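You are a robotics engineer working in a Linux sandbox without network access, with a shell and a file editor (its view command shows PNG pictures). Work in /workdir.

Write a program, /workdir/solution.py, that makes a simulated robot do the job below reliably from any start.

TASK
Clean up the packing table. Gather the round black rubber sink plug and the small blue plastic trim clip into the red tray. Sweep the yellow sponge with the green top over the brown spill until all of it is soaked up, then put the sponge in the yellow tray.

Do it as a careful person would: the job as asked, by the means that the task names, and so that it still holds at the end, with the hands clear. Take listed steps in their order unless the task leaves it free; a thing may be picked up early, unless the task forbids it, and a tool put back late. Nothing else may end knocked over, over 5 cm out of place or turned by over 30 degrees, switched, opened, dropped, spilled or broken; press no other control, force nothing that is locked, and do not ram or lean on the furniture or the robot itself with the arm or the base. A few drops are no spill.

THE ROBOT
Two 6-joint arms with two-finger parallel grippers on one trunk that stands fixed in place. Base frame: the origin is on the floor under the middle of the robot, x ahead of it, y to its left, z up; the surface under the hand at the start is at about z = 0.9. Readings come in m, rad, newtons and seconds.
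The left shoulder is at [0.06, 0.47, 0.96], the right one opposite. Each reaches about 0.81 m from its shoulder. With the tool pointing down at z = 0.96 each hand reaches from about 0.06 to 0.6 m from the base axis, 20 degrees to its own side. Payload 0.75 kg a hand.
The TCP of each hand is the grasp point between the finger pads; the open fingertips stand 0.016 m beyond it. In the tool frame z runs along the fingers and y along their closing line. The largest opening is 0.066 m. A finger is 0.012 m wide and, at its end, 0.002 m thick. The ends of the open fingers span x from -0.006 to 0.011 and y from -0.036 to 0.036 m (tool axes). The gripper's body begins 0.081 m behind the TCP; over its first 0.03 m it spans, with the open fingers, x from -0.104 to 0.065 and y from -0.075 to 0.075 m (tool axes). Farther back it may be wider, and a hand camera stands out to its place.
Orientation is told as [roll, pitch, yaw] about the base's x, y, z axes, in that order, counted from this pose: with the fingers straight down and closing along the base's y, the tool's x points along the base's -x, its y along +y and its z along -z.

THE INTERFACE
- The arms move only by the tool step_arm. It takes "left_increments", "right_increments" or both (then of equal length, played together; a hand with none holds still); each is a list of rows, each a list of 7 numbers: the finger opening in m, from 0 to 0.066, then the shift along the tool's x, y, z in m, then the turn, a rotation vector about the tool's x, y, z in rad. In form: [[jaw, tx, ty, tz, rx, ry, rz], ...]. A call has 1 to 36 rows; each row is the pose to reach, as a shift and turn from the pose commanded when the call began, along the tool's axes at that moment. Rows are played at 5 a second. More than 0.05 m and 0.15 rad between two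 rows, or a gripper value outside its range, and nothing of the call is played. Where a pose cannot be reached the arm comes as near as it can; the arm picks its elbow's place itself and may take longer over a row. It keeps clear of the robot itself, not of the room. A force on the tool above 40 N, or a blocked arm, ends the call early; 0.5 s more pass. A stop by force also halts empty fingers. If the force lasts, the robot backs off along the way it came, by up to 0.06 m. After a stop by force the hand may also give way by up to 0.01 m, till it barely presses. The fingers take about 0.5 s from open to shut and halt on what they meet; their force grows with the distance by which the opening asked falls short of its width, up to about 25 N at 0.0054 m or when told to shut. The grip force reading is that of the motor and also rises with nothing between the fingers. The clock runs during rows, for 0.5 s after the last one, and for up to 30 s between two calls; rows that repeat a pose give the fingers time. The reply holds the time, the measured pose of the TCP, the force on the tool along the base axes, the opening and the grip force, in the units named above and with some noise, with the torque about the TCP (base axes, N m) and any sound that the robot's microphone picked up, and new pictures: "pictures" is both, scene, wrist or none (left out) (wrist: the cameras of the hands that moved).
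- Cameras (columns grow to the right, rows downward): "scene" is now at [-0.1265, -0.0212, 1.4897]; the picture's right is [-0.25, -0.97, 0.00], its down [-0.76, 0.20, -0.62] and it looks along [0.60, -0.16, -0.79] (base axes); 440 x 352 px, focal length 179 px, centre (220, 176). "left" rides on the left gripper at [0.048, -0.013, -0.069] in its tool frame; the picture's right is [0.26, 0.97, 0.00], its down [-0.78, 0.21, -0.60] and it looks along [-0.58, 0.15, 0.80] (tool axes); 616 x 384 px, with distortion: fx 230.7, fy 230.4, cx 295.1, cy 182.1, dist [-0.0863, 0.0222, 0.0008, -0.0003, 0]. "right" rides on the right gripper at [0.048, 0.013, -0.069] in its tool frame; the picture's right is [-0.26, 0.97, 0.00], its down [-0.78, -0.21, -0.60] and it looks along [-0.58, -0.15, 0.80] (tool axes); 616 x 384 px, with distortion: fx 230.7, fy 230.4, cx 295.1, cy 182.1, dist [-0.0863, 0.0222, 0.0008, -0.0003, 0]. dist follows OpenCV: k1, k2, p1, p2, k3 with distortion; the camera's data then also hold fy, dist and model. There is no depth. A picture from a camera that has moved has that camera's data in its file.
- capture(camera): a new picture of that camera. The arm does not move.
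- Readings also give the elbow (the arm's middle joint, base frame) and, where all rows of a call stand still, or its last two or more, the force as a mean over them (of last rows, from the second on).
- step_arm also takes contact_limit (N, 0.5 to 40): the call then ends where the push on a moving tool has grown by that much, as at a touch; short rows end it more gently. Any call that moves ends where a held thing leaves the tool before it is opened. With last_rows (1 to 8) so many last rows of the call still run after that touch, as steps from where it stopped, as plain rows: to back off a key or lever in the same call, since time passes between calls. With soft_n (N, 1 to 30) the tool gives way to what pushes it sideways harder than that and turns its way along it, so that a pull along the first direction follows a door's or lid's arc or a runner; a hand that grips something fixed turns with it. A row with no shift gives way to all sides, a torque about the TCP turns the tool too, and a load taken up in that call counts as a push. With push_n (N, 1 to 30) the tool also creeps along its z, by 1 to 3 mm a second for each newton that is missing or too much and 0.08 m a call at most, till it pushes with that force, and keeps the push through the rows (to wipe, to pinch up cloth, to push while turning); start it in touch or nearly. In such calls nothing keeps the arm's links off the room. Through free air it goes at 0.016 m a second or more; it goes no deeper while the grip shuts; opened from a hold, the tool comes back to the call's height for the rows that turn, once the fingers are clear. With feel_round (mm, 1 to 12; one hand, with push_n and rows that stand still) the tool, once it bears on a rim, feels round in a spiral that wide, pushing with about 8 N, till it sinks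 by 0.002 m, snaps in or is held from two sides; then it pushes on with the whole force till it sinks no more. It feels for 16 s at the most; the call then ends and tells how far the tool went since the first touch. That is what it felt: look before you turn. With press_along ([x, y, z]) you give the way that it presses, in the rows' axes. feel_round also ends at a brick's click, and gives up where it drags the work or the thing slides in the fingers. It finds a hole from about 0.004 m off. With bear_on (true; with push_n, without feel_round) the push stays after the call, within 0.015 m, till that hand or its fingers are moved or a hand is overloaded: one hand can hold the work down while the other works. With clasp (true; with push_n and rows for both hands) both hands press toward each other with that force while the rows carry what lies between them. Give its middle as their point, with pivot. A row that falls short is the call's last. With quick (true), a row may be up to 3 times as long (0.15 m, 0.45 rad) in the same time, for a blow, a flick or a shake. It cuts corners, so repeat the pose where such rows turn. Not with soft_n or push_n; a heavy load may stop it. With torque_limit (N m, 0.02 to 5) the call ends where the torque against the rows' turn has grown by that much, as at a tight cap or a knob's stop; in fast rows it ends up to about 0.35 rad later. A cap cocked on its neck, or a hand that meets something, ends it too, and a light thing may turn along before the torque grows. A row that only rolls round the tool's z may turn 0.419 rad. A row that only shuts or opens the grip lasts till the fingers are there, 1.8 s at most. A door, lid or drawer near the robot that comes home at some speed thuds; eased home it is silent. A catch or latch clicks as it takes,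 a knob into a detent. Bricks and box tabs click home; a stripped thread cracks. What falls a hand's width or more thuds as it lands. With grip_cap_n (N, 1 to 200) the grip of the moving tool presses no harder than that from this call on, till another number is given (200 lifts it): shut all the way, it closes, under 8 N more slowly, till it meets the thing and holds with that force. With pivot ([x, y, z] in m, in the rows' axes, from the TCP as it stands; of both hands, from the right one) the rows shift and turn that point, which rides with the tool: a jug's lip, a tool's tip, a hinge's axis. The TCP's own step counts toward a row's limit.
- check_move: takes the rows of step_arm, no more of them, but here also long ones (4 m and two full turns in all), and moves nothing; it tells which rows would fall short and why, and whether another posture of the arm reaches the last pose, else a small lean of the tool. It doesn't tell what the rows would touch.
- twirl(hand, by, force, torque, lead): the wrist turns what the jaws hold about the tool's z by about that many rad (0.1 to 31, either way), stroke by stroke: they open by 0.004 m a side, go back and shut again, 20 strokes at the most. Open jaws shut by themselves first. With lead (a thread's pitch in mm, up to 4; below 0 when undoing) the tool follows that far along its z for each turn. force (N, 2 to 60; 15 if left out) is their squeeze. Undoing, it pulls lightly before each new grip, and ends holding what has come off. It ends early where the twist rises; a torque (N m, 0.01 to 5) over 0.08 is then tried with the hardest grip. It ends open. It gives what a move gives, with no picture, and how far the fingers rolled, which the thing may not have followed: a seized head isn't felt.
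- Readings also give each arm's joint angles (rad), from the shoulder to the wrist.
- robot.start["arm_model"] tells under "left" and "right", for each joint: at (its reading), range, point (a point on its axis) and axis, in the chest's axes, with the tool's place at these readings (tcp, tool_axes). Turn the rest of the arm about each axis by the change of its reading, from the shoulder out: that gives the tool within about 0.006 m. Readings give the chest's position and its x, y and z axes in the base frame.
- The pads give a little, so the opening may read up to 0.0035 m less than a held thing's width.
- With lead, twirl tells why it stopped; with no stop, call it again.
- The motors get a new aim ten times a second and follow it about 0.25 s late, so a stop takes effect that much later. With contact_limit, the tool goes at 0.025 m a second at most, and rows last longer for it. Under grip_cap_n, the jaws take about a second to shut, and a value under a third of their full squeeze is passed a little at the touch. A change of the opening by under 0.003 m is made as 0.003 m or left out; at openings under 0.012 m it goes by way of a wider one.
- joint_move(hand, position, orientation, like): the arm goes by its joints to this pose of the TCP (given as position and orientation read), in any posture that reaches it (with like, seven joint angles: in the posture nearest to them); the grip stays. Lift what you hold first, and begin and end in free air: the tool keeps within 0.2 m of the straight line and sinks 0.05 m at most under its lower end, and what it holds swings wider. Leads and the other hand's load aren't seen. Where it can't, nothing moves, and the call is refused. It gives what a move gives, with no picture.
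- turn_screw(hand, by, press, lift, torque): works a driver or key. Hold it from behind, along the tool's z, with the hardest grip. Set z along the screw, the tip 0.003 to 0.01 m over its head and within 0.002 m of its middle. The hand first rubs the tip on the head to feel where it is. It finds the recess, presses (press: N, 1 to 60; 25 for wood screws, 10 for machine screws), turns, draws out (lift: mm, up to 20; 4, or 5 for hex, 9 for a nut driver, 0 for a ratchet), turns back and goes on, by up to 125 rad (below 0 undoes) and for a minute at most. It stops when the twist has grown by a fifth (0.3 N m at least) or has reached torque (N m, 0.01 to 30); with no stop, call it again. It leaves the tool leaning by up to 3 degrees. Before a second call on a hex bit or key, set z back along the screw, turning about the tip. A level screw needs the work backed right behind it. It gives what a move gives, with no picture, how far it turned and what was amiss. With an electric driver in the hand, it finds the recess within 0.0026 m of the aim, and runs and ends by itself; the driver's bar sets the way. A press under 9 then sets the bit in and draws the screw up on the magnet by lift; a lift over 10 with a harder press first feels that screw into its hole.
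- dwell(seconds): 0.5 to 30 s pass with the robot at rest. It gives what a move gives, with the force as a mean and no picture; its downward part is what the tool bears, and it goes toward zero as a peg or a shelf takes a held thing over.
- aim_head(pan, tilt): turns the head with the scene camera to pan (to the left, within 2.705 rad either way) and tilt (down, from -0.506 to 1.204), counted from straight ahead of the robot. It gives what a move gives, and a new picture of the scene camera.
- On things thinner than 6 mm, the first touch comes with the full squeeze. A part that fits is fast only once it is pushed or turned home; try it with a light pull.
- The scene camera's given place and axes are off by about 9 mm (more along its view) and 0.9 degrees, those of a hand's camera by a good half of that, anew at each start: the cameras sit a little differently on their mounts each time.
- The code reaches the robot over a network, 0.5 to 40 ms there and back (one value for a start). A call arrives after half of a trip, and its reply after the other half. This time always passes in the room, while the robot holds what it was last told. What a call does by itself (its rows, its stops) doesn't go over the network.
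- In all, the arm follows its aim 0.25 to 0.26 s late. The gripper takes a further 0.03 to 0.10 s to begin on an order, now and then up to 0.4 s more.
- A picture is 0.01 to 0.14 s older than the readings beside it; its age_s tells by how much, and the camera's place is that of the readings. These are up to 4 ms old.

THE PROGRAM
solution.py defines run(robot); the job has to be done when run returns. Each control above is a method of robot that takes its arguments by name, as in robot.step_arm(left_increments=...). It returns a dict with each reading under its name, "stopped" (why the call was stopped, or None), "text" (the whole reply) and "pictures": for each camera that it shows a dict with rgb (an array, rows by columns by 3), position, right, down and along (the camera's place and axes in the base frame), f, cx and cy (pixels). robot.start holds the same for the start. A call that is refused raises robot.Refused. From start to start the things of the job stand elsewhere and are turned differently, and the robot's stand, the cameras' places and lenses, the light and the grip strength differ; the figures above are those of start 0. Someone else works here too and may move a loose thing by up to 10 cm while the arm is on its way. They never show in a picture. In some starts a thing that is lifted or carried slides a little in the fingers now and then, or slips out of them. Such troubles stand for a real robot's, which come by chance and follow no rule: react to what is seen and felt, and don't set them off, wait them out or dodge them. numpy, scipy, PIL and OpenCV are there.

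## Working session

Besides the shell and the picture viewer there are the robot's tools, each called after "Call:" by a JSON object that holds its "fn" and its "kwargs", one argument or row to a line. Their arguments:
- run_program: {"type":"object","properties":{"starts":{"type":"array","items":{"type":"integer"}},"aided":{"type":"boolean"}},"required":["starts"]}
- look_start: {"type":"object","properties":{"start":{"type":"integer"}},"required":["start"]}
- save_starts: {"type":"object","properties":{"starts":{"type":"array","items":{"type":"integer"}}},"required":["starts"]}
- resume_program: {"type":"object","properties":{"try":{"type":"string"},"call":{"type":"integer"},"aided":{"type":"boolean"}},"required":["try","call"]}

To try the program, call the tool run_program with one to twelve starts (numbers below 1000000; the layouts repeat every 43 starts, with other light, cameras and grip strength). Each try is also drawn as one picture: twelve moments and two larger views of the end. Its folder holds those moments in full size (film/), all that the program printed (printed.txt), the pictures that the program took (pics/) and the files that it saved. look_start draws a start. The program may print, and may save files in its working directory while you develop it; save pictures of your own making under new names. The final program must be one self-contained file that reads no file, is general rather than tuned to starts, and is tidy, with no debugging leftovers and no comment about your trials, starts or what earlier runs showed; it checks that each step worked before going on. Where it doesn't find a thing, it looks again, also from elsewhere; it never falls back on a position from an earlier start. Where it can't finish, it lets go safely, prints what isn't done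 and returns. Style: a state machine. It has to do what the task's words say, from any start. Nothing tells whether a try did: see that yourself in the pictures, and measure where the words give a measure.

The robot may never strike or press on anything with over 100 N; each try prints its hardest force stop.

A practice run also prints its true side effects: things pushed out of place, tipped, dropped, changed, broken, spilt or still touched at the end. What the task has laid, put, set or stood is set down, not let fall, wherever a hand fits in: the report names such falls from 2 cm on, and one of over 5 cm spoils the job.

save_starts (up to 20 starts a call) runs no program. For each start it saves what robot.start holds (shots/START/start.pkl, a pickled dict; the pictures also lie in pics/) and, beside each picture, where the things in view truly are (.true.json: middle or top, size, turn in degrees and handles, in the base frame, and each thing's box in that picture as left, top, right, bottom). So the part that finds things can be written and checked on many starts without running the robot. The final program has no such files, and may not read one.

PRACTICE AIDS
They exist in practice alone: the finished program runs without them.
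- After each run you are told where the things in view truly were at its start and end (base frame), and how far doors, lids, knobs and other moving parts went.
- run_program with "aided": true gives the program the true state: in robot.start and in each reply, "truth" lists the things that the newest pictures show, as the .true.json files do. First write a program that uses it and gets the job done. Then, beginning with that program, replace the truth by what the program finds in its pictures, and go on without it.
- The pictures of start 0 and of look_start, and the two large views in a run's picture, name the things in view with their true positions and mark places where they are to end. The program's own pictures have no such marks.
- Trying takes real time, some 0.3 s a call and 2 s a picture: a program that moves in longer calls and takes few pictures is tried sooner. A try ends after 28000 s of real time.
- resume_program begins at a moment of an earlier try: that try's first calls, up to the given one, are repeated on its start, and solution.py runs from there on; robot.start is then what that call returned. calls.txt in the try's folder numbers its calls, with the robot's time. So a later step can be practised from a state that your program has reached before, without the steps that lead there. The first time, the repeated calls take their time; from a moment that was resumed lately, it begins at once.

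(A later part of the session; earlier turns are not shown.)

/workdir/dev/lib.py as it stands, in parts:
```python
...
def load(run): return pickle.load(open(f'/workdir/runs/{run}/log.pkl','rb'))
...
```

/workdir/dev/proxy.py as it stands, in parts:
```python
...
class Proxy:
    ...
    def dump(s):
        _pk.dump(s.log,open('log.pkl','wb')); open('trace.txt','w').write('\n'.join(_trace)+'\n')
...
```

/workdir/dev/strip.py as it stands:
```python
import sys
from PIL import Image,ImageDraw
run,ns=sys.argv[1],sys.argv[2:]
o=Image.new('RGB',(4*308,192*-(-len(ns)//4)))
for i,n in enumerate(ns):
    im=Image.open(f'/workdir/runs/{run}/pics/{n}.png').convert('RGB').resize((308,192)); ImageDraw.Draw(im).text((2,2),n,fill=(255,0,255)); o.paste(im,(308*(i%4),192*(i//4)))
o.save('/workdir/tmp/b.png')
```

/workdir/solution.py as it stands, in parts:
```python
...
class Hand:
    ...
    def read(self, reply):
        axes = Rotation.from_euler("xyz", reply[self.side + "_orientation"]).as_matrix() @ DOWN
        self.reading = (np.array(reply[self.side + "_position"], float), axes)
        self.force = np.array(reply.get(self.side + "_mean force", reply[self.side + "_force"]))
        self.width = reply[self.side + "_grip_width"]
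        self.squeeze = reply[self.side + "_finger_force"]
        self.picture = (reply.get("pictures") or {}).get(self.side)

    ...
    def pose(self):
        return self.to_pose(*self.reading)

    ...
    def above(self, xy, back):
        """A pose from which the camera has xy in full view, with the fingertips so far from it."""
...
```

```bash
cd /workdir && sed -n 1080,1600p solution.py
```

```text
            return State.FIND_TRAY
        if self.goals[0] == "spill" and self.spill is None:
            return State.MAP_SPILL
        if self.stowed is not None:
            return State.LEAVE_SPONGE
        if not self.right.load:
            return State.FIND_SPONGE
        return State.WIPE if self.goals[0] == "spill" else State.STOW_SPONGE

    def next_goal(self):
        self.goals.pop(0)
        self.visits.clear()
        self.tried.clear()
        return self.resume()

    def give_up(self):
        if not self.goals:
            self.undone.append("withdrawing the hands")
            return State.DONE
        goal = self.goals[0]
        self.undone.append("wiping up the spill" if goal == "spill" else f"putting away the {goal.name}")
        self.stowed = None
        self.make_safe(let_go=goal != "spill")
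        return self.next_goal()

    def make_safe(self, let_go):
        """Lifts the hands off the table. What they hold is kept, or set down where they are."""
        for hand in (self.left, self.right):
            try:
                if hand.holding() and let_go:
                    hand.lower(np.r_[hand.pose[:Z], self.grip[Z], hand.pose[YAW:]])
                if hand.load and (let_go or not hand.holding()):
                    self.note(hand.load, hand.tips * [1, 1, 0])
                    hand.release(hand.width + 0.007)
                if hand is self.right and not hand.load and hand.jaw == SPONGE_SQUEEZE:
                    hand.release()
                height = self.grip[Z] + 0.05 if hand.load else TABLE + 0.1
                if hand.pose[Z] < height:
                    hand.rise_by(height - hand.pose[Z])
                if not hand.load and hand.jaw < OPEN:
                    hand.move(jaw=OPEN, rest=2)
            except self.faults as setback:
                print(f"While making the {hand.side} hand safe: {setback}")

    # ---- finding things

    def other(self, hand):
        return self.right if hand is self.left else self.left

    def note(self, thing, place):
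        self.left.places[thing] = self.right.places[thing] = place

    def strain(self, hand, *things):
        """How far the things lie beyond a hand's easy reach."""
        known = [thing for thing in things if thing in hand.places]
        return max((distance(hand.places[thing], hand.shoulder) - EASY_REACH[thing] for thing in known), default=-1.0)

    def hand_for(self, *things):
        """The left hand, unless the things lie far out for it and the right one reaches them better."""
        left, right = (self.strain(hand, *things) for hand in (self.left, self.right))
        return self.left if left < max(right, 0.0) else self.right

    def park(self, hand):
        goal = hand.within_reach(np.array(PARKED[hand.side]))
        if distance(hand.aim, goal) > 0.01 and not hand.load:
            hand.travel(goal, height=0.18, look=hand.calibrations < CALIBRATIONS)
            if hand.calibrations < CALIBRATIONS:
                hand.look()

    def head_view(self):
        self.park(self.left)
        self.park(self.right)
        return View(self.robot.aim_head(pan=0.0, tilt=0.8)["pictures"]["scene"])

    def likely(self, view, thing):
        """The places at which a picture seems to show a thing, short of the tall stock beyond the carton."""
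        limit = self.right.places[CARTON][Y] if CARTON in self.right.places else -math.inf
        return [blob.place for blob in candidates(view, thing) if blob.match > 0.4 and blob.place[Y] > limit]

    def hints(self, hand, thing):
        """Where a thing may be: where it was last seen, where the head or the lookouts show it, behind the red tray."""
        if thing in hand.places:
            yield hand.places[thing]
        if thing is not CLIP:
            yield from self.likely(self.head_view(), thing)[:2]
        for spot in LOOKOUTS[hand.side]:
            hand.travel(np.r_[spot, TABLE + 0.2, 0, 0, 0], look=True)
            yield from self.likely(hand.look(), thing)[:2]
        if thing in (PLUG, CLIP):
            tray = hand.places[RED_TRAY]
            yield from (tray + [*(0.1 * heading(tray[2] + side * math.pi / 2)), 0] for side in range(4))

    def locate(self, hand, thing):
        """Brings the hand's camera over a thing and measures its place. Gives None for an upset sponge."""
        small = thing in (PLUG, CLIP)
        back = 0.13 if small and hand is self.left else 0.17  # The right hand stays higher than the stock.
        for hint in self.hints(hand, thing):
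            for _ in range(3):
                try:
                    hand.travel(hand.above(hint, back), look=True)
                except Setback:
                    break
                if thing is SPONGE:
                    self.lie = sponge_lie(hand.look(), hint) or rough_lie(hand.look(), hint)
                    if self.lie is not None and distance(self.lie.top, hint) > 0.03:
                        hint = self.lie.top * [1, 1, 0]
                        continue
                    if self.lie is not None and not self.lie.level(0.16):
                        return None
                place = hand.see(thing, hint, FINE if small else COARSE)
                if place is None:
                    break
                if distance(place, hint) < 0.04:
                    return place
                hint = place
        raise Setback(f"the {thing.name} is nowhere to be seen")

    def search(self, thing):
        """Locates a thing with the hand on whose side it was last seen, or else with the other. Gives that hand."""
        hand = self.hand_for(thing)
        self.park(self.other(hand))
        try:
            place = self.locate(hand, thing)
        except Setback:
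            self.park(hand)
            hand = self.other(hand)
            place = self.locate(hand, thing)
        self.note(thing, place)
        return hand

    def survey(self):
        """The head gives each thing's rough place. The carton is told by the red end that it turns to the head."""
        view, taken = self.head_view(), []
        for thing in (RED_TRAY, CARTON_END, YELLOW_TRAY, SPONGE, PLUG):
            places = [place for place in self.likely(view, thing) if all(distance(place, at) > 0.04 for at in taken)]
            if not places:
                continue
            place = places[0]
            taken.append(place)
            if thing is CARTON_END:
                away = heading(place[2]) * np.sign(heading(place[2]) @ (place[:2] - view.position[:2]))
                thing, place = CARTON, place + [*(CARTON.size[X] * away), 0]
            self.note(thing, place)
        self.front = min((place[X] for place in self.left.places.values()), default=MIDDLE[X])
        return self.resume()

    # ---- gathering the plug and the clip

    def gathered(self, hand, match):
        """A part that shows through the red tray's opening, and does not cover the rim, is in the tray."""
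        part, tray, view = self.goals[0], hand.places[RED_TRAY], hand.look()
        for blob in candidates(view, part):
            outline = view.on_table(blob.contour, RED_TRAY.size[Z])
            beyond = np.abs(in_frame(outline, tray)).max() - RED_TRAY.size[X] + WALL
            if blob.match > match and beyond < 0.005:
                self.in_tray = blob.place[:2] - tray[:2]
                return True
        return False

    def find_part(self):
        part, looker = self.goals[0], self.search(RED_TRAY)
        if self.gathered(looker, match=0.3):
            return self.next_goal()
        try:
            finder = self.search(part)
        except Setback as setback:
            print(f"FIND_PART: {setback}")
            return State.PEER_INTO_TRAY
        self.picker = self.carrier = self.hand_for(part, RED_TRAY)
        if self.strain(self.picker, part, RED_TRAY) > 0:
            self.picker, self.carrier = self.hand_for(part), self.hand_for(RED_TRAY)
        if self.right in (looker, finder, self.picker):  # The hand that picks goes by its own measures.
            self.park(self.other(self.picker))
            for thing in (YELLOW_TRAY, RED_TRAY):
                if thing in self.picker.places and distance(self.picker.places[thing], self.picker.shoulder) < SIGHT:
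                    self.locate(self.picker, thing)
            self.locate(self.picker, part)
        return State.PICK_PART

    def peer_into_tray(self):
        """A part that is nowhere else may lie behind the red tray's near wall, so the camera goes round the tray."""
        hand = self.search(RED_TRAY)
        tray = hand.places[RED_TRAY]
        over = hand.above(tray, 0.13)
        for turn in (0.0, -2.4, 2.4):
            hand.travel(shifted(np.r_[over[:YAW], over[YAW] + turn, 0, 0], ahead=-0.008 * abs(turn)), look=True)
            if hand.see(RED_TRAY, tray, COARSE) is not None and self.gathered(hand, match=0.1):
                return self.next_goal()
        return State.FIND_PART if self.visits[State.PEER_INTO_TRAY] < 3 else self.give_up()

    def approach(self, hand, part, opening):
        """Brings the hand up to a part in two steps, with a look after each. Gives the pose for pinching it."""
        first, failed = hand.places[part], self.tried[1:]
        rough = plan_pick(hand, hand.shapes[part], first, opening, hand.obstacles, failed)
        self.tried.append(rough)
        hand.travel(drawn_back(rough, 0.08), look=True)
        place = hand.confirm(part, within=0.025)
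        error = np.r_[place[:2] - first[:2], 0]  # It comes of the arm's posture, and so holds for the trays too.
        obstacles = {thing: at + error for thing, at in hand.obstacles.items()}
        goal = plan_pick(hand, hand.shapes[part], place, opening, obstacles, failed)
        if not alike(goal, rough):
            hand.travel(drawn_back(goal, 0.08))
        near = shifted(drawn_back(goal, 0.04), up=max(0.028 - 0.04 * math.cos(goal[LEAN]), 0))
        hand.move(drawn_back(goal, 0.08), near, look=True)
        goal[:2] += hand.confirm(part)[:2] - place[:2]
        return goal

    def pick_part(self):
        """A part that is held by its ends or its edge, or far from the tray, is only shifted and taken anew."""
        hand, part = self.picker, self.goals[0]
        opening, least, most, gentle = (OPEN, 0.03, 0.054, 10) if part is PLUG else (0.042, 0.004, 0.027, 4)
        goal = self.approach(hand, part, opening)
        place, raised = hand.places[part], goal[LEAN] > FLATTEST
        self.ahead = (place - drawn_back(goal, -TIP)[:3])[:2] @ heading(goal[YAW])
        hand.move(jaw=opening)
        if hand.lower(goal, beyond=0.0 if raised else 0.008) > 0.012:
            raise Setback(f"the fingers met something above the {part.name}")
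        hand.move(jaw=0.0, rest=3, grip_cap_n=15)
        if not least < hand.width < most:
            hand.release(opening)
            raise Setback(f"the fingers missed the {part.name}")
        hand.load, self.grip, self.tried = part, hand.pose, []
        hand.rise_by(0.005, grip_cap_n=gentle)
        endwise = hand.shapes[part].period and abs(wrap(goal[YAW] - place[2], math.pi)) > math.pi / 4
        self.insecure = endwise or raised
        return State.SHIFT_PART if self.insecure and self.visits[State.SHIFT_PART] < 3 else self.resume()

    def shift_part(self):
        """Moves the part to where it can be taken well. Held insecurely, it stays close over the table."""
        hand, part = self.picker, self.goals[0]
        goal = self.grip + plan_shift(hand, self.grip, hand.obstacles, self.front, self.carrier.shoulder)
        if self.insecure:
            hand.creep(drawn_back(self.grip, -TIP)[Z] + 0.006)
            hand.nudge(shifted(goal, up=0.008), stride=0.01)
        else:
            hand.travel(shifted(goal, up=0.03 + SAG), height=0.05 + SAG)
        hand.lower(goal, beyond=0.0)
        self.note(part, hand.tips * [1, 1, 0])
        hand.release(min(hand.width + 0.015, OPEN))
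        hand.rise_by(0.05 + SAG)
        hand.move(jaw=OPEN, grip_cap_n=200)
        return State.FIND_PART

    def set_down_part(self):
        hand, part = self.carrier, self.goals[0]
        height = self.grip[Z] - TABLE + RED_TRAY.size[Z] + 0.02 + SAG
        tray = hand.places[RED_TRAY] if self.visits[State.SET_DOWN_PART] < 3 else self.locate(hand, RED_TRAY)
        opening = min(hand.width + 0.007, OPEN)
        lookout = shifted(hand.above(tray, 0.065), ahead=-0.035)
        hand.travel(np.r_[lookout[:Z], TABLE + height, lookout[YAW:]], height=height, look=True)
        tray = hand.confirm(RED_TRAY, within=0.03)
        neighbour = None if self.in_tray is None else tray[:2] + self.in_tray
        goal = plan_set_down(hand, part, self.grip, self.ahead, opening, tray, hand.obstacles, neighbour)
        hand.travel(shifted(goal, up=0.05 + SAG), height=height)
        hand.nudge(shifted(goal, up=0.05))
        left_over = hand.lower(goal)
        by_knob = part is PLUG and hand.width < 0.03  # It has slid down in the fingers, and so hangs lower.
        if left_over > (0.032 if by_knob else 0.018):
            raise Setback(f"the {part.name} met something above the tray's floor")
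        hand.release(opening)
        hand.rise_by(0.05 + SAG)
        hand.move(jaw=OPEN)
        self.left.places.pop(part)
        self.right.places.pop(part)
        return State.FIND_PART

    # ---- wiping up the spill

    def find_tray(self):
        """Both hands measure the yellow tray while it stays put, so that the left can later look for the right."""
        left, right = self.left, self.right
        left.travel(WATCH)
        tray = self.locate(right, YELLOW_TRAY)
        right.travel(shifted(right.above(tray, 0.08), ahead=-0.015), height=0.06, look=True)
        tray = right.confirm(YELLOW_TRAY, within=0.03)
        watched = left.see(YELLOW_TRAY, tray, COARSE)
        right.move(look=True)
        right.confirm(YELLOW_TRAY)
        self.tray_found, self.tray_offset = True, None if watched is None else tray - watched
        return self.resume()

    def view_of(self, centre, eye):
        """A picture of the table round a centre, by a hand or, with None, by the head."""
        if eye is None:
            return self.head_view()
        eye.travel(eye.above(centre, 0.15), look=True)
        eye.see(RED_TRAY, self.left.places.get(RED_TRAY))
        return eye.look()

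    def map_spill(self):
        """The right hand needs the spill's outline for wiping, and another camera for checking the wipe."""
        attempt = self.visits[State.MAP_SPILL] - 1
        centre, radius, outlines = MIDDLE + min(attempt, 1) * 0.07 * heading(2.4 * attempt), 0.28, {}
        for eye in (None, self.left, self.right):
            if eye and distance(centre, eye.shoulder) > SIGHT:
                continue
            outline = find_spill(self.view_of(centre, eye), centre, radius, self.right.places)
            if outline is not None:
                outlines[eye], centre, radius = outline, outline.mean(0), 0.12
            if eye is self.left:
                eye.travel(WATCH)
        if len(outlines) < (2 if attempt < 2 else 1):
            raise Setback("the spill is not clearly to be seen")
        self.spill = list(outlines.values())[-1]
        self.witness = self.left if self.left in outlines else None
        self.spill_outline = outlines.get(self.witness, self.spill)
        self.spill_offset = centre - self.spill_outline.mean(0)
        if self.witness and RED_TRAY in self.left.places:
            self.right.places[RED_TRAY] = self.left.places[RED_TRAY] + [*self.spill_offset, 0]
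        return State.FIND_SPONGE

    def find_sponge(self):
        hand = self.right
        place = self.locate(hand, SPONGE)
        if self.goals[0] is SPONGE:
            fit = measure(hand.look(), YELLOW_TRAY, FINE, hand.places[YELLOW_TRAY])
            tray = hand.places[YELLOW_TRAY] = fit.place if fit else hand.places[YELLOW_TRAY]
            if place is not None and YELLOW_TRAY.holds(tray, place):
                return self.next_goal()
        if place is None:
            return State.LEVEL_SPONGE
        if CARTON in hand.places:
            hand.places[CARTON] = refine_carton(hand.look(), hand.places[CARTON])
        wanted_lean = np.clip(hand.above(hand.places[YELLOW_TRAY], 0.01)[LEAN], 0.2, 0.45)
        *self.slide, room = plan_slide(hand, place, wanted_lean, hand.obstacles)
        return State.PICK_SPONGE if room > 0.004 else State.FREE_SPONGE

    def level_sponge(self):
        """Lays the sponge flat with a light push: over if it stands, and off the rim if it rests on one."""
        hand, tray, lie = self.right, self.right.places[YELLOW_TRAY], self.lie
        bottom = lie.top - SPONGE.size[Z] * lie.normal
        if lie.normal[Z] < 0.1:
            way, height = -lie.normal[:2], 0.05
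        elif lie.normal[Z] < math.cos(0.16):
            way, height = lie.normal[:2], 0.041
        else:
            way, height = tray[:2] - bottom[:2], 0.041
        hand.brush(plan_brush(hand, bottom, way, height, hand.obstacles), jaw=PUSHING)
        hand.places[SPONGE] = np.r_[bottom[:2], 0]
        return State.FIND_SPONGE

    def free_sponge(self):
        """Pushes the sponge away from what stands too near it for the open fingers."""
        hand = self.right
        place = hand.places[SPONGE]
        start, step = plan_push(hand, place, hand.obstacles, self.front)
        hand.travel(pointing(place, 0, start[YAW], start[LEAN], back=0.12), look=True)
        start[:2] += hand.confirm(SPONGE, within=0.02)[:2] - place[:2]
        hand.travel(shifted(start, up=0.075), height=0.1, jaw=PUSHING)
        if hand.lower(start, beyond=0.0) > 0.012:
            raise Setback("the fingers met something beside the sponge")
        hand.move(shifted(hand.pose, up=0.002) + step, stride=0.01)
        hand.move(hand.aim - 0.012 * step / np.linalg.norm(step))
        hand.rise_by(0.08)
        hand.move(jaw=OPEN)
        hand.places[SPONGE] = hand.places[SPONGE] + [*step[:2], 0]
        return State.FIND_SPONGE

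    def pick_sponge(self):
        hand, (yaw, first_lean, last_lean) = self.right, self.slide
        hand.travel(shifted(beside_sponge(hand.places[SPONGE], yaw, first_lean, -0.09), up=0.018), look=True)
        hand.nudge(beside_sponge(hand.confirm(SPONGE, within=0.02), yaw, first_lean, -0.08))
        try:
            place = self.slide_on(yaw, first_lean)
            hand.nudge(shifted(beside_sponge(place, yaw, last_lean, -0.008), up=0.002), stride=0.01)
            hand.settle(beside_sponge(place, yaw, last_lean, -0.005))
            hand.move(jaw=SPONGE_SQUEEZE, rest=3)
            hand.move(rest=2, look=True)
            self.ahead = hand.sponge_ahead(hand.pose)
            if hand.squeeze < 2.0 or abs(self.ahead) > 0.025:
                raise Setback("the fingers have no good hold of the sponge")
        except Setback:
            hand.release()
            hand.move(shifted(beside_sponge(hand.places[SPONGE], yaw, first_lean, -0.08), up=0.005), stride=0.01)
            raise
        hand.load, self.grip = SPONGE, hand.pose
        hand.places.pop(SPONGE)
        hand.rise_by(0.03)
        return self.resume()

    def slide_on(self, yaw, lean):
        """The sponge is as wide as the fingers open, so they slide on over its end, steered by a picture a step."""
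        hand = self.right
        place = first = hand.places[SPONGE]
        along = goal = -0.07
        for _ in range(20):
            hand.nudge(beside_sponge(place, yaw, lean, goal), look=True)
            place = hand.confirm(SPONGE, within=0.02)
            skew = wrap(place[2] - hand.pose[YAW], math.pi)
            along, aside = in_frame(hand.tips, np.r_[place[:2], hand.pose[YAW] + skew])
            if along > -0.016 or distance(place, first) > 0.03:
                break
            goal = along + (0.007 if abs(aside) < 0.0015 and abs(skew) < 0.035 else 0.003)
        if along < -0.025:
            raise Setback("the fingers did not get round the sponge")
        return place

    def wipe(self):
        """Sweeps to and fro with a light pressure: lighter after a setback, closer to the trays after a check."""
        hand, rounds = self.right, self.visits[State.CHECK_SPILL]
        setbacks = self.visits[State.WIPE] - 1 - rounds
        strokes = plan_wipe(hand, self.spill, self.grip, self.ahead, hand.obstacles, margin=0.005 - 0.004 * rounds)
        hand.travel(shifted(strokes[0][0], up=0.025), height=SPONGE_CARRY)
        hand.nudge(shifted(strokes[0][0], up=0.008))
        deepest = max(0.011 - 0.003 * setbacks, 0.0)
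        press = min(0.005, deepest)
        for start, end in strokes:
            hand.move(shifted(start, up=-press))
            for goal in (end, start):
                hand.move(shifted(goal, up=-press), stride=0.005)
                lack = min(hand.pose[Z] - self.grip[Z] + 0.004, (WIPING_FORCE + rounds - hand.force[Z]) / 1000)
                press = float(np.clip(press + 0.5 * lack, -0.003, deepest))
        hand.rise_by(0.04)
        return State.CHECK_SPILL

    def check_spill(self):
        """The spill counts as soaked up when the camera that mapped it sees nothing brown there any more."""
        left, right = self.left, self.right
        centre = self.spill_outline.mean(0)
        right.travel(plan_aside(right, centre, self.grip, right.obstacles), height=SPONGE_CARRY, look=True)
        self.ahead = right.sponge_ahead(self.grip)
        remains = remains_of(self.view_of(centre, self.witness), self.spill_outline, right.places)
        left.travel(WATCH)
        if not len(remains):
            return self.next_goal()
        self.spill = remains + self.spill_offset
        return State.WIPE

    # ---- putting the sponge away

    def tray_has_moved(self, by=0.009):
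        """The left hand looks at the yellow tray and passes its new place on to the right."""
        self.left.move(look=True)
        watched = self.left.see(YELLOW_TRAY, None)
        if watched is None or self.tray_offset is None:
            return False
        moved = distance(watched + self.tray_offset, self.right.places[YELLOW_TRAY]) > by
        if moved:
            self.right.places[YELLOW_TRAY] = watched + self.tray_offset
        return moved

    def stow_sponge(self):
        hand = self.right
        self.left.travel(WATCH)
        self.tray_has_moved()
        touching, _ = plan_stow(hand, self.grip, self.ahead, hand.places[YELLOW_TRAY])
        hand.travel(shifted(touching, up=0.035 + SAG), height=SPONGE_CARRY + 0.01, look=True)
        self.ahead = hand.sponge_ahead(self.grip)
        if self.tray_has_moved():
            raise Setback("the yellow tray is not where it was")
        tray = hand.places[YELLOW_TRAY]
        touching, flat = plan_stow(hand, self.grip, self.ahead, tray)
        hand.nudge(shifted(touching, up=0.04))
        hand.lower(touching, beyond=0.0)
        if self.tray_has_moved(by=0.025):
            raise Setback("the yellow tray is no longer under the sponge")
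        hand.settle(flat)
        hand.release()
        self.stowed, hand.places[SPONGE] = flat, np.r_[tray[:2], flat[YAW]]
        self.resting = STOWED
        return State.SEAT_SPONGE

    def seat_sponge(self):
        """Where an end of the sponge has come down on the rim, the fingers take it again and move it over."""
        hand = self.right
        lie = sponge_lie(hand.look(), hand.places[SPONGE])
        self.resting = STOWED if lie is None or lie.top[Z] < STOWED.top[Z] - 0.002 else lie
        slope = self.resting.normal[:2] @ heading(self.stowed[YAW])
        if abs(slope) < 0.17 or self.visits[State.SEAT_SPONGE] > 3:
            return State.LEAVE_SPONGE
        self.stowed = shifted(self.stowed, ahead=math.copysign(0.008, slope))
        hand.move(jaw=SPONGE_SQUEEZE, rest=3)
        hand.creep(hand.tips[Z] + 0.006)
        hand.nudge(shifted(self.stowed, up=0.008), stride=0.005)
        hand.lower(self.stowed, beyond=0.0)
        hand.settle(self.stowed)
        hand.release()
        return State.SEAT_SPONGE

    def leave_sponge(self):
        """A fingertip can catch in the sponge's side, so the hand creeps up and sees that the sponge stays behind."""
        hand = self.right
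        if hand.jaw < OPEN:
            hand.release()
        resting = sponge_lie(hand.look(), hand.places[SPONGE]) or self.resting
        for above in (0.009, 0.022):
            hand.creep(self.resting.top[Z] + above)
            self.lie = sponge_lie(hand.look(), hand.places[SPONGE])
            if self.lie is not None and all(self.lie.lifted_from(lie) for lie in (resting, self.resting, STOWED)):
                return State.UNHOOK_SPONGE
        self.stowed = None
        hand.rise_by(0.04)
        return State.FIND_SPONGE

    def unhook_sponge(self):
        """The free finger goes over the sponge and holds it down by its top while the caught one draws out."""
        hand = self.right
        caught = -np.sign(self.lie.normal[:2] @ heading(hand.pose[YAW] + math.pi / 2))
        hand.shift_jaw(SPONGE_SQUEEZE, still=caught)
        if hand.squeeze > 1.5:
            hand.lower(self.stowed, beyond=0.0)
            hand.release()
        else:
            hand.creep(self.resting.top[Z] - 0.003)
            hand.shift_jaw(OPEN, still=-caught)
        return State.LEAVE_SPONGE

    def withdraw(self):
        self.park(self.right)
        self.park(self.left)
        return State.DONE


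def run(robot):
    Job(robot).run()
```

View /workdir/runs/104_start790/film.png

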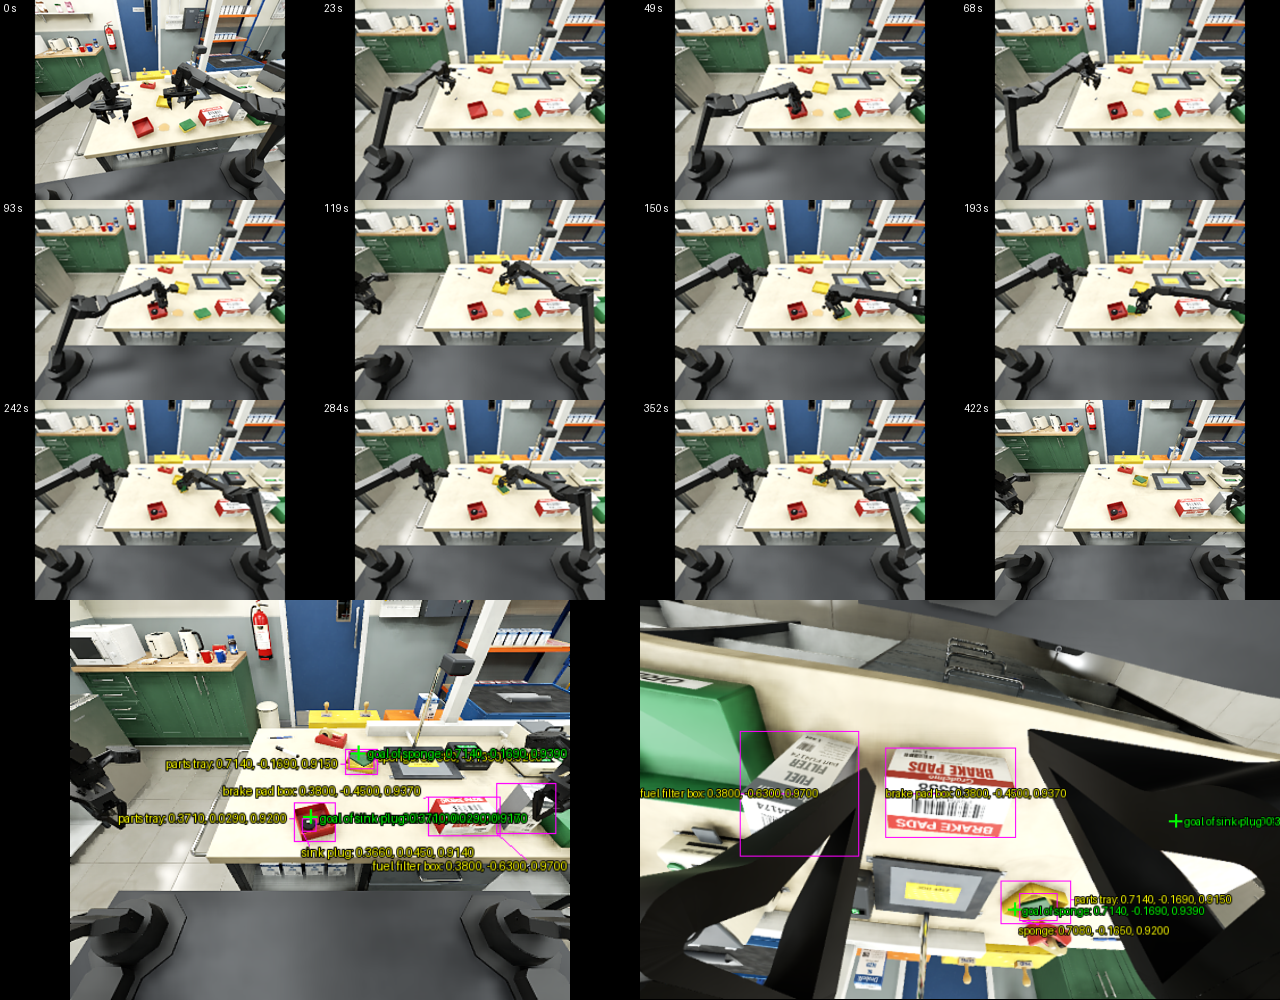

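```bash
cd /workdir && python3 - <<'E'
import glob,json,numpy as np
from PIL import Image,ImageDraw
ps=[p for p in sorted(glob.glob('runs/104_start790/pics/*.png'))]
print([p.split('/')[-1][:-4] for p in ps])
E
awk '{print substr($0,1,110)}' runs/104_start790/calls.txt | sed -n '128,175p'
```

```text
['000_left', '000_right', '000_scene', '001_left', '002_right', '004_scene', '005_left', '006_left', '008_left', '009_left', '022_left', '039_left', '040_left', '041_left', '043_left', '044_left', '046_left', '047_left', '059_left', '075_left', '078_right', '080_right', '081_left', '082_right', '086_scene', '087_left', '090_right', '091_right', '093_right', '095_right', '097_right', '098_right', '099_right', '100_right', '101_right', '102_right', '103_right', '104_right', '106_right', '110_right', '134_right', '135_left', '139_left', '140_right', '141_left', '151_left', '154_right', '163_right', '172_right', '184_right', '193_right', '196_right', '198_right', '199_right', '201_right', '202_right', '203_right', '204_right', '206_right', '207_right', '208_right', '209_right', '210_right', '211_right', '212_right', '218_right', '222_left', '223_right', '224_left', '229_left', '235_right', '250_right', '256_right', '282_right', '296_right', '301_right', '303_right']
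128 243.6 s step_arm
129 244.9 s step_arm
130 246.3 s step_arm
131 247.6 s step_arm
132 248.6 s step_arm
133 249.9 s step_arm
134 250.6 s step_arm
135 252.5 s step_arm
136 253.9 s step_arm
137 255.2 s step_arm
138 256.6 s step_arm
139 257.7 s step_arm
140 258.6 s step_arm
141 260.0 s step_arm
142 260.7 s step_arm
143 262.5 s step_arm
144 263.9 s step_arm
145 265.2 s step_arm
146 266.5 s step_arm
147 267.9 s step_arm
148 269.0 s step_arm
149 270.2 s step_arm
150 271.3 s step_arm
151 272.2 s step_arm
152 273.6 s step_arm
153 274.3 s step_arm
154 276.1 s step_arm
155 277.4 s step_arm
156 278.7 s step_arm
157 280.1 s step_arm
158 281.4 s step_arm
159 282.8 s step_arm
160 284.1 s step_arm
161 284.8 s step_arm
162 286.3 s step_arm
163 287.7 s step_arm
164 288.4 s step_arm
165 289.8 s step_arm
166 291.5 s step_arm
167 293.8 s step_arm
168 294.9 s step_arm
169 295.8 s step_arm
170 296.9 s step_arm
171 298.0 s step_arm
172 299.1 s step_arm
173 300.2 s step_arm
174 301.3 s step_arm
175 302.4 s step_arm
```

```bash
cd /workdir && python3 dev/strip.py 104_start790 080_right 140_right 141_left 151_left 154_right 163_right 172_right 184_right 193_right 196_right 212_right 223_right 229_left 235_right 250_right 256_right 282_right 296_right 301_right 303_right
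```

```text
(no output)
```

View /workdir/tmp/b.png

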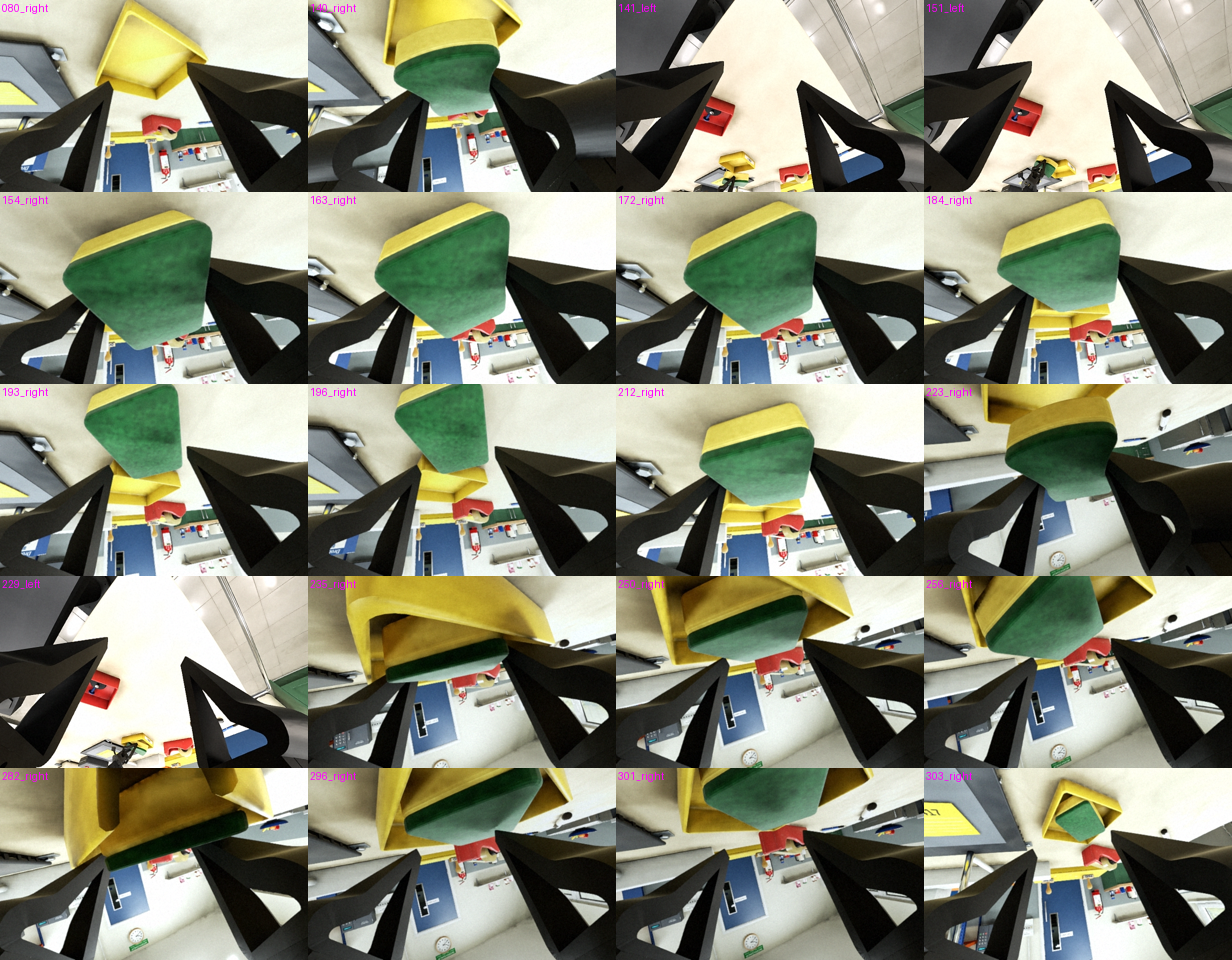

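```bash
cd /workdir && for d in $(ls -d runs/*_start* | awk -F'[/_]' '!s[$2]++'); do n=$(grep -c "above(tray, 0.08)" $d/solution.py 2>/dev/null); m=$(grep -c "def find_tray" $d/solution.py 2>/dev/null); echo -n "$(basename $d):$m$n "; done; echo; ls tmp | tr '\n' ' '; echo; ls dev
```

```text
002_start1:00 003_start1:00 004_start1:00 005_start3:00 006_start3:00 007_start3:00 008_start3:00 009_start3:00 010_start0:00 011_start3:00 012_start0:01 013_start3:01 014_start0:01 015_start1:01 016_start0:11 017_start6:11 018_start0:11 019_start0:11 020_start0:11 021_start10:11 022_start0:11 023_start0:11 024_start7:11 025_start10:11 026_start12:11 027_start10:11 028_start10:11 029_start0:11 030_start14:11 031_start43:11 032_start2:11 033_start0:11 034_start1:11 035_start10:11 036_start10:11 037_start43:11 038_start44:11 039_start45:11 040_start45:11 041_start101:11 042_start100:11 043_start20:11 044_start21:11 045_start21:11 046_start10:11 047_start44:11 048_start44:11 049_start44:11 050_start21:11 051_start21:11 052_start107:11 053_start107:11 054_start107:11 055_start107:11 056_start219:11 057_start231:11 058_start222:11 059_start222:11 060_start219:11 061_start26:11 062_start114:11 063_start31:11 064_start332:11 065_start344:11 066_start356:11 067_start357:11 068_start368:11 069_start377:11 070_start380:11 071_start392:11 072_start392:11 073_start404:11 074_start409:11 075_start409:00 076_start409:00 077_start416:11 078_start428:11 079_start440:11 080_start452:11 081_start458:00 082_start458:00 083_start454:11 084_start454:11 085_start454:11 086_start459:11 087_start700:11 088_start702:11 089_start702:11 090_start712:11 091_start222:11 092_start222:11 093_start219:11 094_start720:11 095_start724:11 096_start736:11 097_start748:11 098_start743:11 099_start752:00 100_start752:00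 101_start752:11 102_start760:11 103_start772:11 104_start784:11 
a.png a066.png a068.png a079.png a080.png a086.png b.png br.png c.png cand.py clipst.py clipstat.py cmp.py exp_stop.py final_v1.py final_v2.py final_v3.py final_v4.py final_v4_check.py final_v5.py final_v6.py final_v7.py final_v8.py intray.py layouts.pkl mc.py o.py ov.py pf0.pkl pf1.pkl plugb.py plugfit.py r1.txt r2.txt reach.py reach2.py sd1.pkl sd2.pkl spc.py spd.py spe.py spill.pkl src_ctx10 src_ctx11 src_ctx3 src_ctx4 src_ctx5 src_ctx6 src_ctx7 src_ctx8 src_ctx8b src_ctx9 src_v6 src_v8 t.py t1.py t2.py t3.py t4.py t5.py t6.py t7.py t8.py t9.py w.py wipestat.py 
audit.py
base0.py
base1.py
checks.py
checks2.py
core.py
d1.py
d10.py
d11.py
d12.py
d13.py
d2.py
d3.py
d4.py
d5.py
d6.py
d7.py
d8.py
d9.py
ed.py
exp10.py
exp11.py
exp12.py
exp13.py
exp14.py
exp15.py
exp16.py
exp17.py
exp18.py
exp19.py
exp20.py
exp21.py
exp22.py
exp23.py
exp24.py
exp25.py
exp26.py
exp3.py
exp4.py
exp5.py
exp6.py
exp7.py
exp8.py
exp9.py
explib.py
f392.py
heads.py
inject.py
kin.py
leftover.py
lev.py
lib.py
lint.py
lv.py
mk11.py
offset.py
partsonly.py
pics.py
plugonly.py
proxy.py
redstat.py
replay.py
replay2.py
resumed.py
sag.py
sdplans.py
seat.py
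setdown.py
side.py
sp1.py
sp2.py
spilldata.py
stow.py
strip.py
sum.py
t1.py
t2.py
tab11.py
tips.py
trays.py
truth.py
vis1.py
wiped.py
```

```bash
cd /workdir && for d in 012_start0 016_start0 020_start0 030_start14 056_start219; do echo "== $d"; grep -n -B9 -A6 "above(tray, 0.08)" runs/$d/solution.py | cut -c1-150; done; echo; cat dev/replay2.py | head -60
```

```text
== 012_start0
967-        """Both hands measure the spill and the yellow tray, so that the left can later look for the right."""
968-        left, right = self.left, self.right
969-        rough = find_spill(self.head_view(), np.array([0.45, -0.03]), 0.25)
970-        if rough is None:
971-            raise Setback("the spill is nowhere to be seen")
972-        self.spill_outline = self.spill_from(left, rough.mean(0))
973-        left.travel(WATCH, look=True)
974-        watched = left.see(YELLOW_TRAY, left.places.get(YELLOW_TRAY), COARSE)
975-        tray = self.locate(right, YELLOW_TRAY)
976:        right.travel(shifted(right.above(tray, 0.08), ahead=-0.02), height=0.06, look=True)
977-        tray = right.confirm(YELLOW_TRAY, within=0.03)
978-        self.tray_offset = None if watched is None else tray - watched
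979-        spill = self.spill_from(right, rough.mean(0))
980-        right.see(RED_TRAY, right.places.get(RED_TRAY))
981-        self.spill, self.spill_offset = spill, spill.mean(0) - self.spill_outline.mean(0)
982-        return State.FIND_SPONGE
== 016_start0
1017-            raise Setback(f"the {part.name} is not in the red tray")
1018-        return self.next_goal()
1019-
1020-    # ---- wiping up the spill
1021-
1022-    def find_tray(self):
1023-        """Both hands measure the yellow tray, so that the left can later look for the right."""
1024-        left, right = self.left, self.right
1025-        tray = self.locate(right, YELLOW_TRAY)
1026:        right.travel(shifted(right.above(tray, 0.08), ahead=-0.015), height=0.06, look=True)
1027-        tray = right.confirm(YELLOW_TRAY, within=0.03)
1028-        left.travel(WATCH, look=True)
1029-        watched = left.see(YELLOW_TRAY, tray, COARSE)
1030-        self.tray_found, self.tray_offset = True, None if watched is None else tray - watched
1031-        return self.resume()
1032-
== 020_start0
1020-            raise Setback(f"the {part.name} is not in the red tray")
1021-        return self.next_goal()
1022-
1023-    # ---- wiping up the spill
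1024-
1025-    def find_tray(self):
1026-        """Both hands measure the yellow tray, so that the left can later look for the right."""
1027-        left, right = self.left, self.right
1028-        tray = self.locate(right, YELLOW_TRAY)
1029:        right.travel(shifted(right.above(tray, 0.08), ahead=-0.015), height=0.06, look=True)
1030-        tray = right.confirm(YELLOW_TRAY, within=0.03)
1031-        left.travel(WATCH, look=True)
1032-        watched = left.see(YELLOW_TRAY, tray, COARSE)
1033-        self.tray_found, self.tray_offset = True, None if watched is None else tray - watched
1034-        return self.resume()
1035-
== 030_start14
1042-            raise Setback(f"the {part.name} is not in the red tray")
1043-        return self.next_goal()
1044-
1045-    # ---- wiping up the spill
1046-
1047-    def find_tray(self):
1048-        """Both hands measure the yellow tray, so that the left can later look for the right."""
1049-        left, right = self.left, self.right
1050-        tray = self.locate(right, YELLOW_TRAY)
1051:        right.travel(shifted(right.above(tray, 0.08), ahead=-0.015), height=0.06, look=True)
1052-        tray = right.confirm(YELLOW_TRAY, within=0.03)
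1053-        left.travel(WATCH, look=True)
1054-        watched = left.see(YELLOW_TRAY, tray, COARSE)
1055-        self.tray_found, self.tray_offset = True, None if watched is None else tray - watched
1056-        return self.resume()
1057-
== 056_start219
1211-        hand.places.pop(part)
1212-        return State.FIND_PART
1213-
1214-    # ---- wiping up the spill
1215-
1216-    def find_tray(self):
1217-        """Both hands measure the yellow tray, so that the left can later look for the right."""
1218-        left, right = self.left, self.right
1219-        tray = self.locate(right, YELLOW_TRAY)
1220:        right.travel(shifted(right.above(tray, 0.08), ahead=-0.015), height=0.06, look=True)
1221-        tray = right.confirm(YELLOW_TRAY, within=0.03)
1222-        left.travel(WATCH, look=True)
1223-        watched = left.see(YELLOW_TRAY, tray, COARSE)
1224-        self.tray_found, self.tray_offset = True, None if watched is None else tray - watched
1225-        return self.resume()
1226-

import sys,glob,pickle,re,io,contextlib,numpy as np
src=open('/workdir/src/d_planning.py').read(); src=src[src.index('def plan_set_down('):src.index('def beside_sponge')]
class Fake:
    class Refused(Exception): pass
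    def __init__(s,log): s.log=log; s.k=0; s.start=log[0][2]
    def __getattr__(s,n):
        def g(**k):
            s.k+=1
            if s.k>=len(s.log) or s.log[s.k][0]!=n: raise KeyboardInterrupt
            return s.log[s.k][2]
        return g
cases=[]
for d in sorted(d for r in sys.argv[2:] for d in glob.glob(f'/workdir/runs/{r}_start*')):
    g={'__name__':'builtins'}; exec(open(d+'/solution.py').read(),g)
    old=g['plan_set_down']; fake=Fake(pickle.load(open(d+'/log.pkl','rb')))
    def both(hand,part,grip,ahead,opening,tray,obstacles,neighbour):
        h={k:getattr(hand,k) for k in 'side shoulder upper_arm forearm length twist rise'.split()}
        cases.append((d.split('/')[-1],h,part.name,grip,ahead,opening,tray,{t.name:p for t,p in obstacles.items()},neighbour))
        if part.name=='trim clip': raise KeyboardInterrupt
        return old(hand,part,grip,ahead,opening,tray,obstacles,neighbour)
    g['plan_set_down']=both
    try:
        with contextlib.redirect_stdout(io.StringIO()): g['_main'](fake)
    except KeyboardInterrupt: pass
pickle.dump(cases,open(sys.argv[1],'wb')); print(len(cases))
```

```bash
cd /workdir && ls runs/*/log.pkl | awk -F'[/_]' '{c[$2]++} END{for(k in c) printf "%s:%d ",k,c[k]; print ""}' | tr ' ' '\n' | sort | tr '\n' ' '; echo; cat build.py; cat dev/replay.py | head -40; cat dev/inject.py | head -60
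```

```text
 002:1 003:1 004:1 005:1 006:1 007:1 008:1 009:1 010:12 011:1 012:2 013:1 014:4 015:6 016:4 017:2 018:6 019:1 020:1 021:4 022:6 023:1 024:1 025:1 026:1 027:4 028:4 029:6 030:8 031:6 032:2 033:8 034:8 035:8 036:2 037:6 038:6 039:6 040:6 041:6 042:5 043:6 044:1 045:1 046:8 047:6 048:5 049:6 050:6 051:1 052:4 053:4 054:3 055:3 056:12 057:12 058:4 059:4 060:10 061:5 062:6 064:12 065:12 066:12 067:1 068:12 069:1 070:12 072:1 074:1 083:1 084:1 085:1 086:12 088:1 089:1 091:12 092:2 093:10 094:1 098:3 101:1 
import sys,glob,re
src=''.join(open(f).read() for f in sorted(glob.glob('/workdir/src/[a-z]_*.py')))
if 'final' in sys.argv:
    src=''.join(l for l in src.splitlines(True) if not l.strip().startswith('dbg('))
else:
    for f in sys.argv[1:]: src+=open(f).read()
    src+=open('/workdir/dev/proxy.py').read()
compile(src,'solution.py','exec')
open('/workdir/solution.py','w').write(src); print(len(src.splitlines()),'lines')
import sys,glob,pickle,re,io,contextlib,numpy as np
new=open('/workdir/src/b_seeing.py').read(); new=new[new.index('def measure('):new.index('def refine_carton')].replace('measure(','measure2(')
class Fake:
    class Refused(Exception): pass
    def __init__(s,log): s.log=log; s.k=0; s.start=log[0][2]
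    def __getattr__(s,n):
        def g(**k):
            s.k+=1
            if s.k>=len(s.log) or s.log[s.k][0]!=n: raise KeyboardInterrupt
            return s.log[s.k][2]
        return g
for d in sorted(d for r in sys.argv[1:] for d in glob.glob(f'/workdir/runs/{r}_start*')):
    g={'__name__':'builtins'}; exec(open(d+'/solution.py').read(),g); exec(new,g)
    old=g['measure']; fake=Fake(pickle.load(open(d+'/log.pkl','rb'))); n=[0]; out=[]
    def both(view,thing,doubt,near=None):
        a=old(view,thing,doubt,near); b=g['measure2'](view,thing,doubt,near); n[0]+=1
        if (a is None)!=(b is None): out.append((fake.k,thing.name,a and a.place,b and b.place))
        elif a is not None:
            dd=np.linalg.norm((a.place-b.place)[:2]); da=abs(g['wrap'](a.place[2]-b.place[2],a.shape.period)) if a.shape.period else 0
            if dd>0.0015 or da>0.05 or np.abs(a.error-b.error)[:2].max()>0.02: out.append((fake.k,thing.name,a.place,a.error,round(a.misfit,2),b.place,b.error,round(b.misfit,2)))
        return a
    g['measure']=both
    try:
        with contextlib.redirect_stdout(io.StringIO()): g['_main'](fake)
    except KeyboardInterrupt: out.append(('diverged',fake.k))
    print(d.split('/')[-1],n[0],'fits',flush=True)
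    for o in out: print('   ',*o,flush=True)

_move=Hand.move
_todo={}
def _faulty(self,*wp,**k):
    import inspect
    fn=[f.function for f in inspect.stack()[1:4]]
    key=(self.load.name,fn[1]) if self.load and fn[0]=='travel' else None
    if key in _todo and distance(self.aim,wp[-1])>0.03:
        share=_todo.pop(key); n=len(wp)-1; u=share*(n-1); i=int(u)
        cut=wp[i]+(u-i)*(wp[min(i+1,n)]-wp[i])
        _move(self,*wp[:i+1],cut); load,jaw=self.load,self.jaw; self.load=None
        _move(self,jaw=OPEN if load is SPONGE else min(OPEN,self.width+0.012),rest=3); _move(self,jaw=jaw,rest=3); self.load=load
        print('INJECT',key,'share %.2f'%share,self.pose[:3].round(3))
        raise Setback(f"the {self.load.name} slipped out of the fingers")
    return _move(self,*wp,**k)
Hand.move=_faulty
def run(robot):
    rng=np.random.default_rng(int(robot.start['left_position'][0]*1e4)+SEED)
    _todo.update({('sink plug','set_down_part'):rng.uniform(0.1,1),('trim clip','set_down_part'):rng.uniform(0.1,1)})
    _todo[('sponge',str(rng.choice(['wipe','stow_sponge','stow_sponge','stow_sponge'])))]=rng.uniform(0.3,0.9)
    Job(robot).run()
```

```bash
cd /workdir && nproc && cat > dev/yellow.py <<'E'
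# replays logged runs and records every measurement of the yellow tray
import sys,glob,pickle,io,contextlib,inspect,numpy as np
from multiprocessing import Pool
class Fake:
    class Refused(Exception): pass
    def __init__(s,log): s.log=log; s.k=0; s.start=log[0][2]
    def __getattr__(s,n):
        def g(**k):
            s.k+=1
            if s.k>=len(s.log) or s.log[s.k][0]!=n: raise KeyboardInterrupt
            return s.log[s.k][2]
        return g
def one(d):
    g={'__name__':'builtins'}; exec(open(d+'/solution.py').read(),g)
    fake=Fake(pickle.load(open(d+'/log.pkl','rb'))); rec=[]
    see=g['Hand'].see
    def spy(self,thing,near,*a,**k):
        r=see(self,thing,near,*a,**k)
        if thing.name=='yellow tray':
            fn=[f.function for f in inspect.stack()[1:4]]
            rec.append((fake.k,self.side,fn,None if r is None else r.copy(),self.pose.copy(),self.rise))
        return r
    g['Hand'].see=spy
    try:
        with contextlib.redirect_stdout(io.StringIO()): g['_main'](fake)
    except KeyboardInterrupt: rec.append((fake.k,'diverged',[],None,None,None))
    return d.split('/')[-1],rec
if __name__=='__main__':
    ds=sorted(d for r in sys.argv[1:] for d in glob.glob(f'/workdir/runs/{r}_start*'))
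    with Pool(4) as p: out=p.map(one,ds,1)
    pickle.dump(out,open('/workdir/tmp/yellow.pkl','wb'))
E
export OMP_NUM_THREADS=1 OPENBLAS_NUM_THREADS=1; time timeout 570 python3 dev/yellow.py 066 068 070 086
```

```text
2
real	7m27.236s
user	13m44.436s
sys	0m20.325s
```

```bash
cd /workdir && python3 - <<'E'
import pickle,numpy as np
np.set_printoptions(precision=1,suppress=True)
out=pickle.load(open('tmp/yellow.pkl','rb'))
D=[];W=[]
for n,rec in out:
    loc=[r for r in rec if r[1]=='right' and r[2][:2]==['locate','find_tray'] and r[3] is not None]
    con=[r for r in rec if r[1]=='right' and r[2][:2]==['confirm','find_tray'] and r[3] is not None]
    w=[r for r in rec if r[1]=='left' and r[2][0]=='tray_has_moved']
    if not loc or not con: print(n,'-',[r[1] for r in rec][-1:]); continue
    l=loc[-1]; c=[r for r in con if r[0]>l[0]]
    if not c: continue
    c=c[0]; d=(c[3]-l[3])[:2]*1000; D.append([*d,(c[5]-l[5])*1000])
    W.append([r[3] is not None for r in w])
    print(n,d,'rise %.1f'%((c[5]-l[5])*1000),''.join('+' if x else '-' for x in W[-1]),'div' if rec[-1][1]=='diverged' else '')
D=np.array(D); r=np.hypot(D[:,0],D[:,1]); print(len(D),'mean',D.mean(0),'sd',D.std(0),'median',np.median(r),'p90',np.percentile(r,90),'max',r.max())
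E
```

```text
066_start356 [-3.6  0.1] rise -2.3 ++ 
066_start357 [ 0.1 -1.9] rise -3.7 ++ 
066_start358 [-0.7 -0.9] rise -3.2 ++ 
066_start359 [-1.8 -1.2] rise -2.8 ++ 
066_start360 [ 0.4 -5.6] rise -1.9 ++ 
066_start361 [-1.9 -4.6] rise 0.0 ++ 
066_start362 [-6.1 -6.1] rise -5.2 ++ 
066_start363 [-1.2 -0.8] rise -3.0 ++ 
066_start364 [-0.  -1.1] rise -0.8 ++ 
066_start365 [-0.1  0.3] rise -1.1 ++ 
066_start366 [-0.7 -2.1] rise -3.7 ++++ 
066_start367 [ -1.5 -10.7] rise -4.7 ++ 
068_start368 [-7.5  2.7] rise 0.3 +++ 
068_start369 [-4.7  0.3] rise -1.1 +++ 
068_start370 [ 0.3 -4.1] rise -2.3 +-+ 
068_start371 [-0.4 -3.2] rise -2.9 +++ 
068_start372 [-1.  -1.7] rise -3.0 +++ 
068_start373 [1.9 0.3] rise -2.2 +-+ 
068_start374 [ 2.  -2.2] rise -2.4 +++ 
068_start375 [-2.7  3.8] rise -2.7 +++ 
068_start376 [-0.9 -4.2] rise -2.2 +++ 
068_start377 [-2.6 -3.6] rise -1.2 +++ 
068_start378 [-3.8  1.2] rise -1.9 +++ 
068_start379 [-1.9 -1.4] rise -1.8 +++ 
070_start380 [-4.1  1.7] rise -2.6 +++ 
070_start381 [-3.  -0.6] rise -1.4 +++ 
070_start382 [-3.2  0.2] rise -3.2 ++++++ 
070_start383 [-1.4  2.5] rise -1.5 +++ 
070_start384 [-3.6 -0.3] rise -1.5 +++ 
070_start385 [ 1.6 -1.5] rise -3.5 +++ 
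070_start386 [-2.7  0.2] rise -0.9 ++-++ 
070_start387 [-0.3 -2.2] rise -2.0 +++ 
070_start388 [ 3.1 -2.1] rise -2.0 +++ 
070_start389 [-4.8  2. ] rise -3.2 +++ 
070_start390 [-1.9 -1.2] rise -1.1 +++ 
070_start391 [-0.9 -3.3] rise -0.8 +++ 
086_start459 [0.1 0.5] rise -2.7 +-+ 
086_start460 [-0.4 -0.6] rise -2.0 +++ 
086_start461 [-1.6  2.7] rise -1.9 +++ 
086_start482 [-0.1 -4.3] rise -1.4 +++ 
086_start489 [-2.2 -4.3] rise -2.0 +++ 
086_start497 [ 0.2 -2.1] rise -1.9 +++ 
086_start501 [-2.6 -0.8] rise -1.7 +++ 
086_start540 [-5.7  0.4] rise -1.2 +-+ 
086_start544 [-1.7  0.2] rise -2.8 +++ 
086_start587 [-2.  -1.5] rise -2.1 +++ 
086_start630 [-2.1  0.1] rise -2.8 +++ 
086_start673 [-1.6 -1.7] rise -1.9 +++ 
48 mean [-1.7 -1.3 -2.2] sd [2.1 2.6 1.1] median 3.0108490510152714 p90 5.32053967191303 max 10.846151139727294
```

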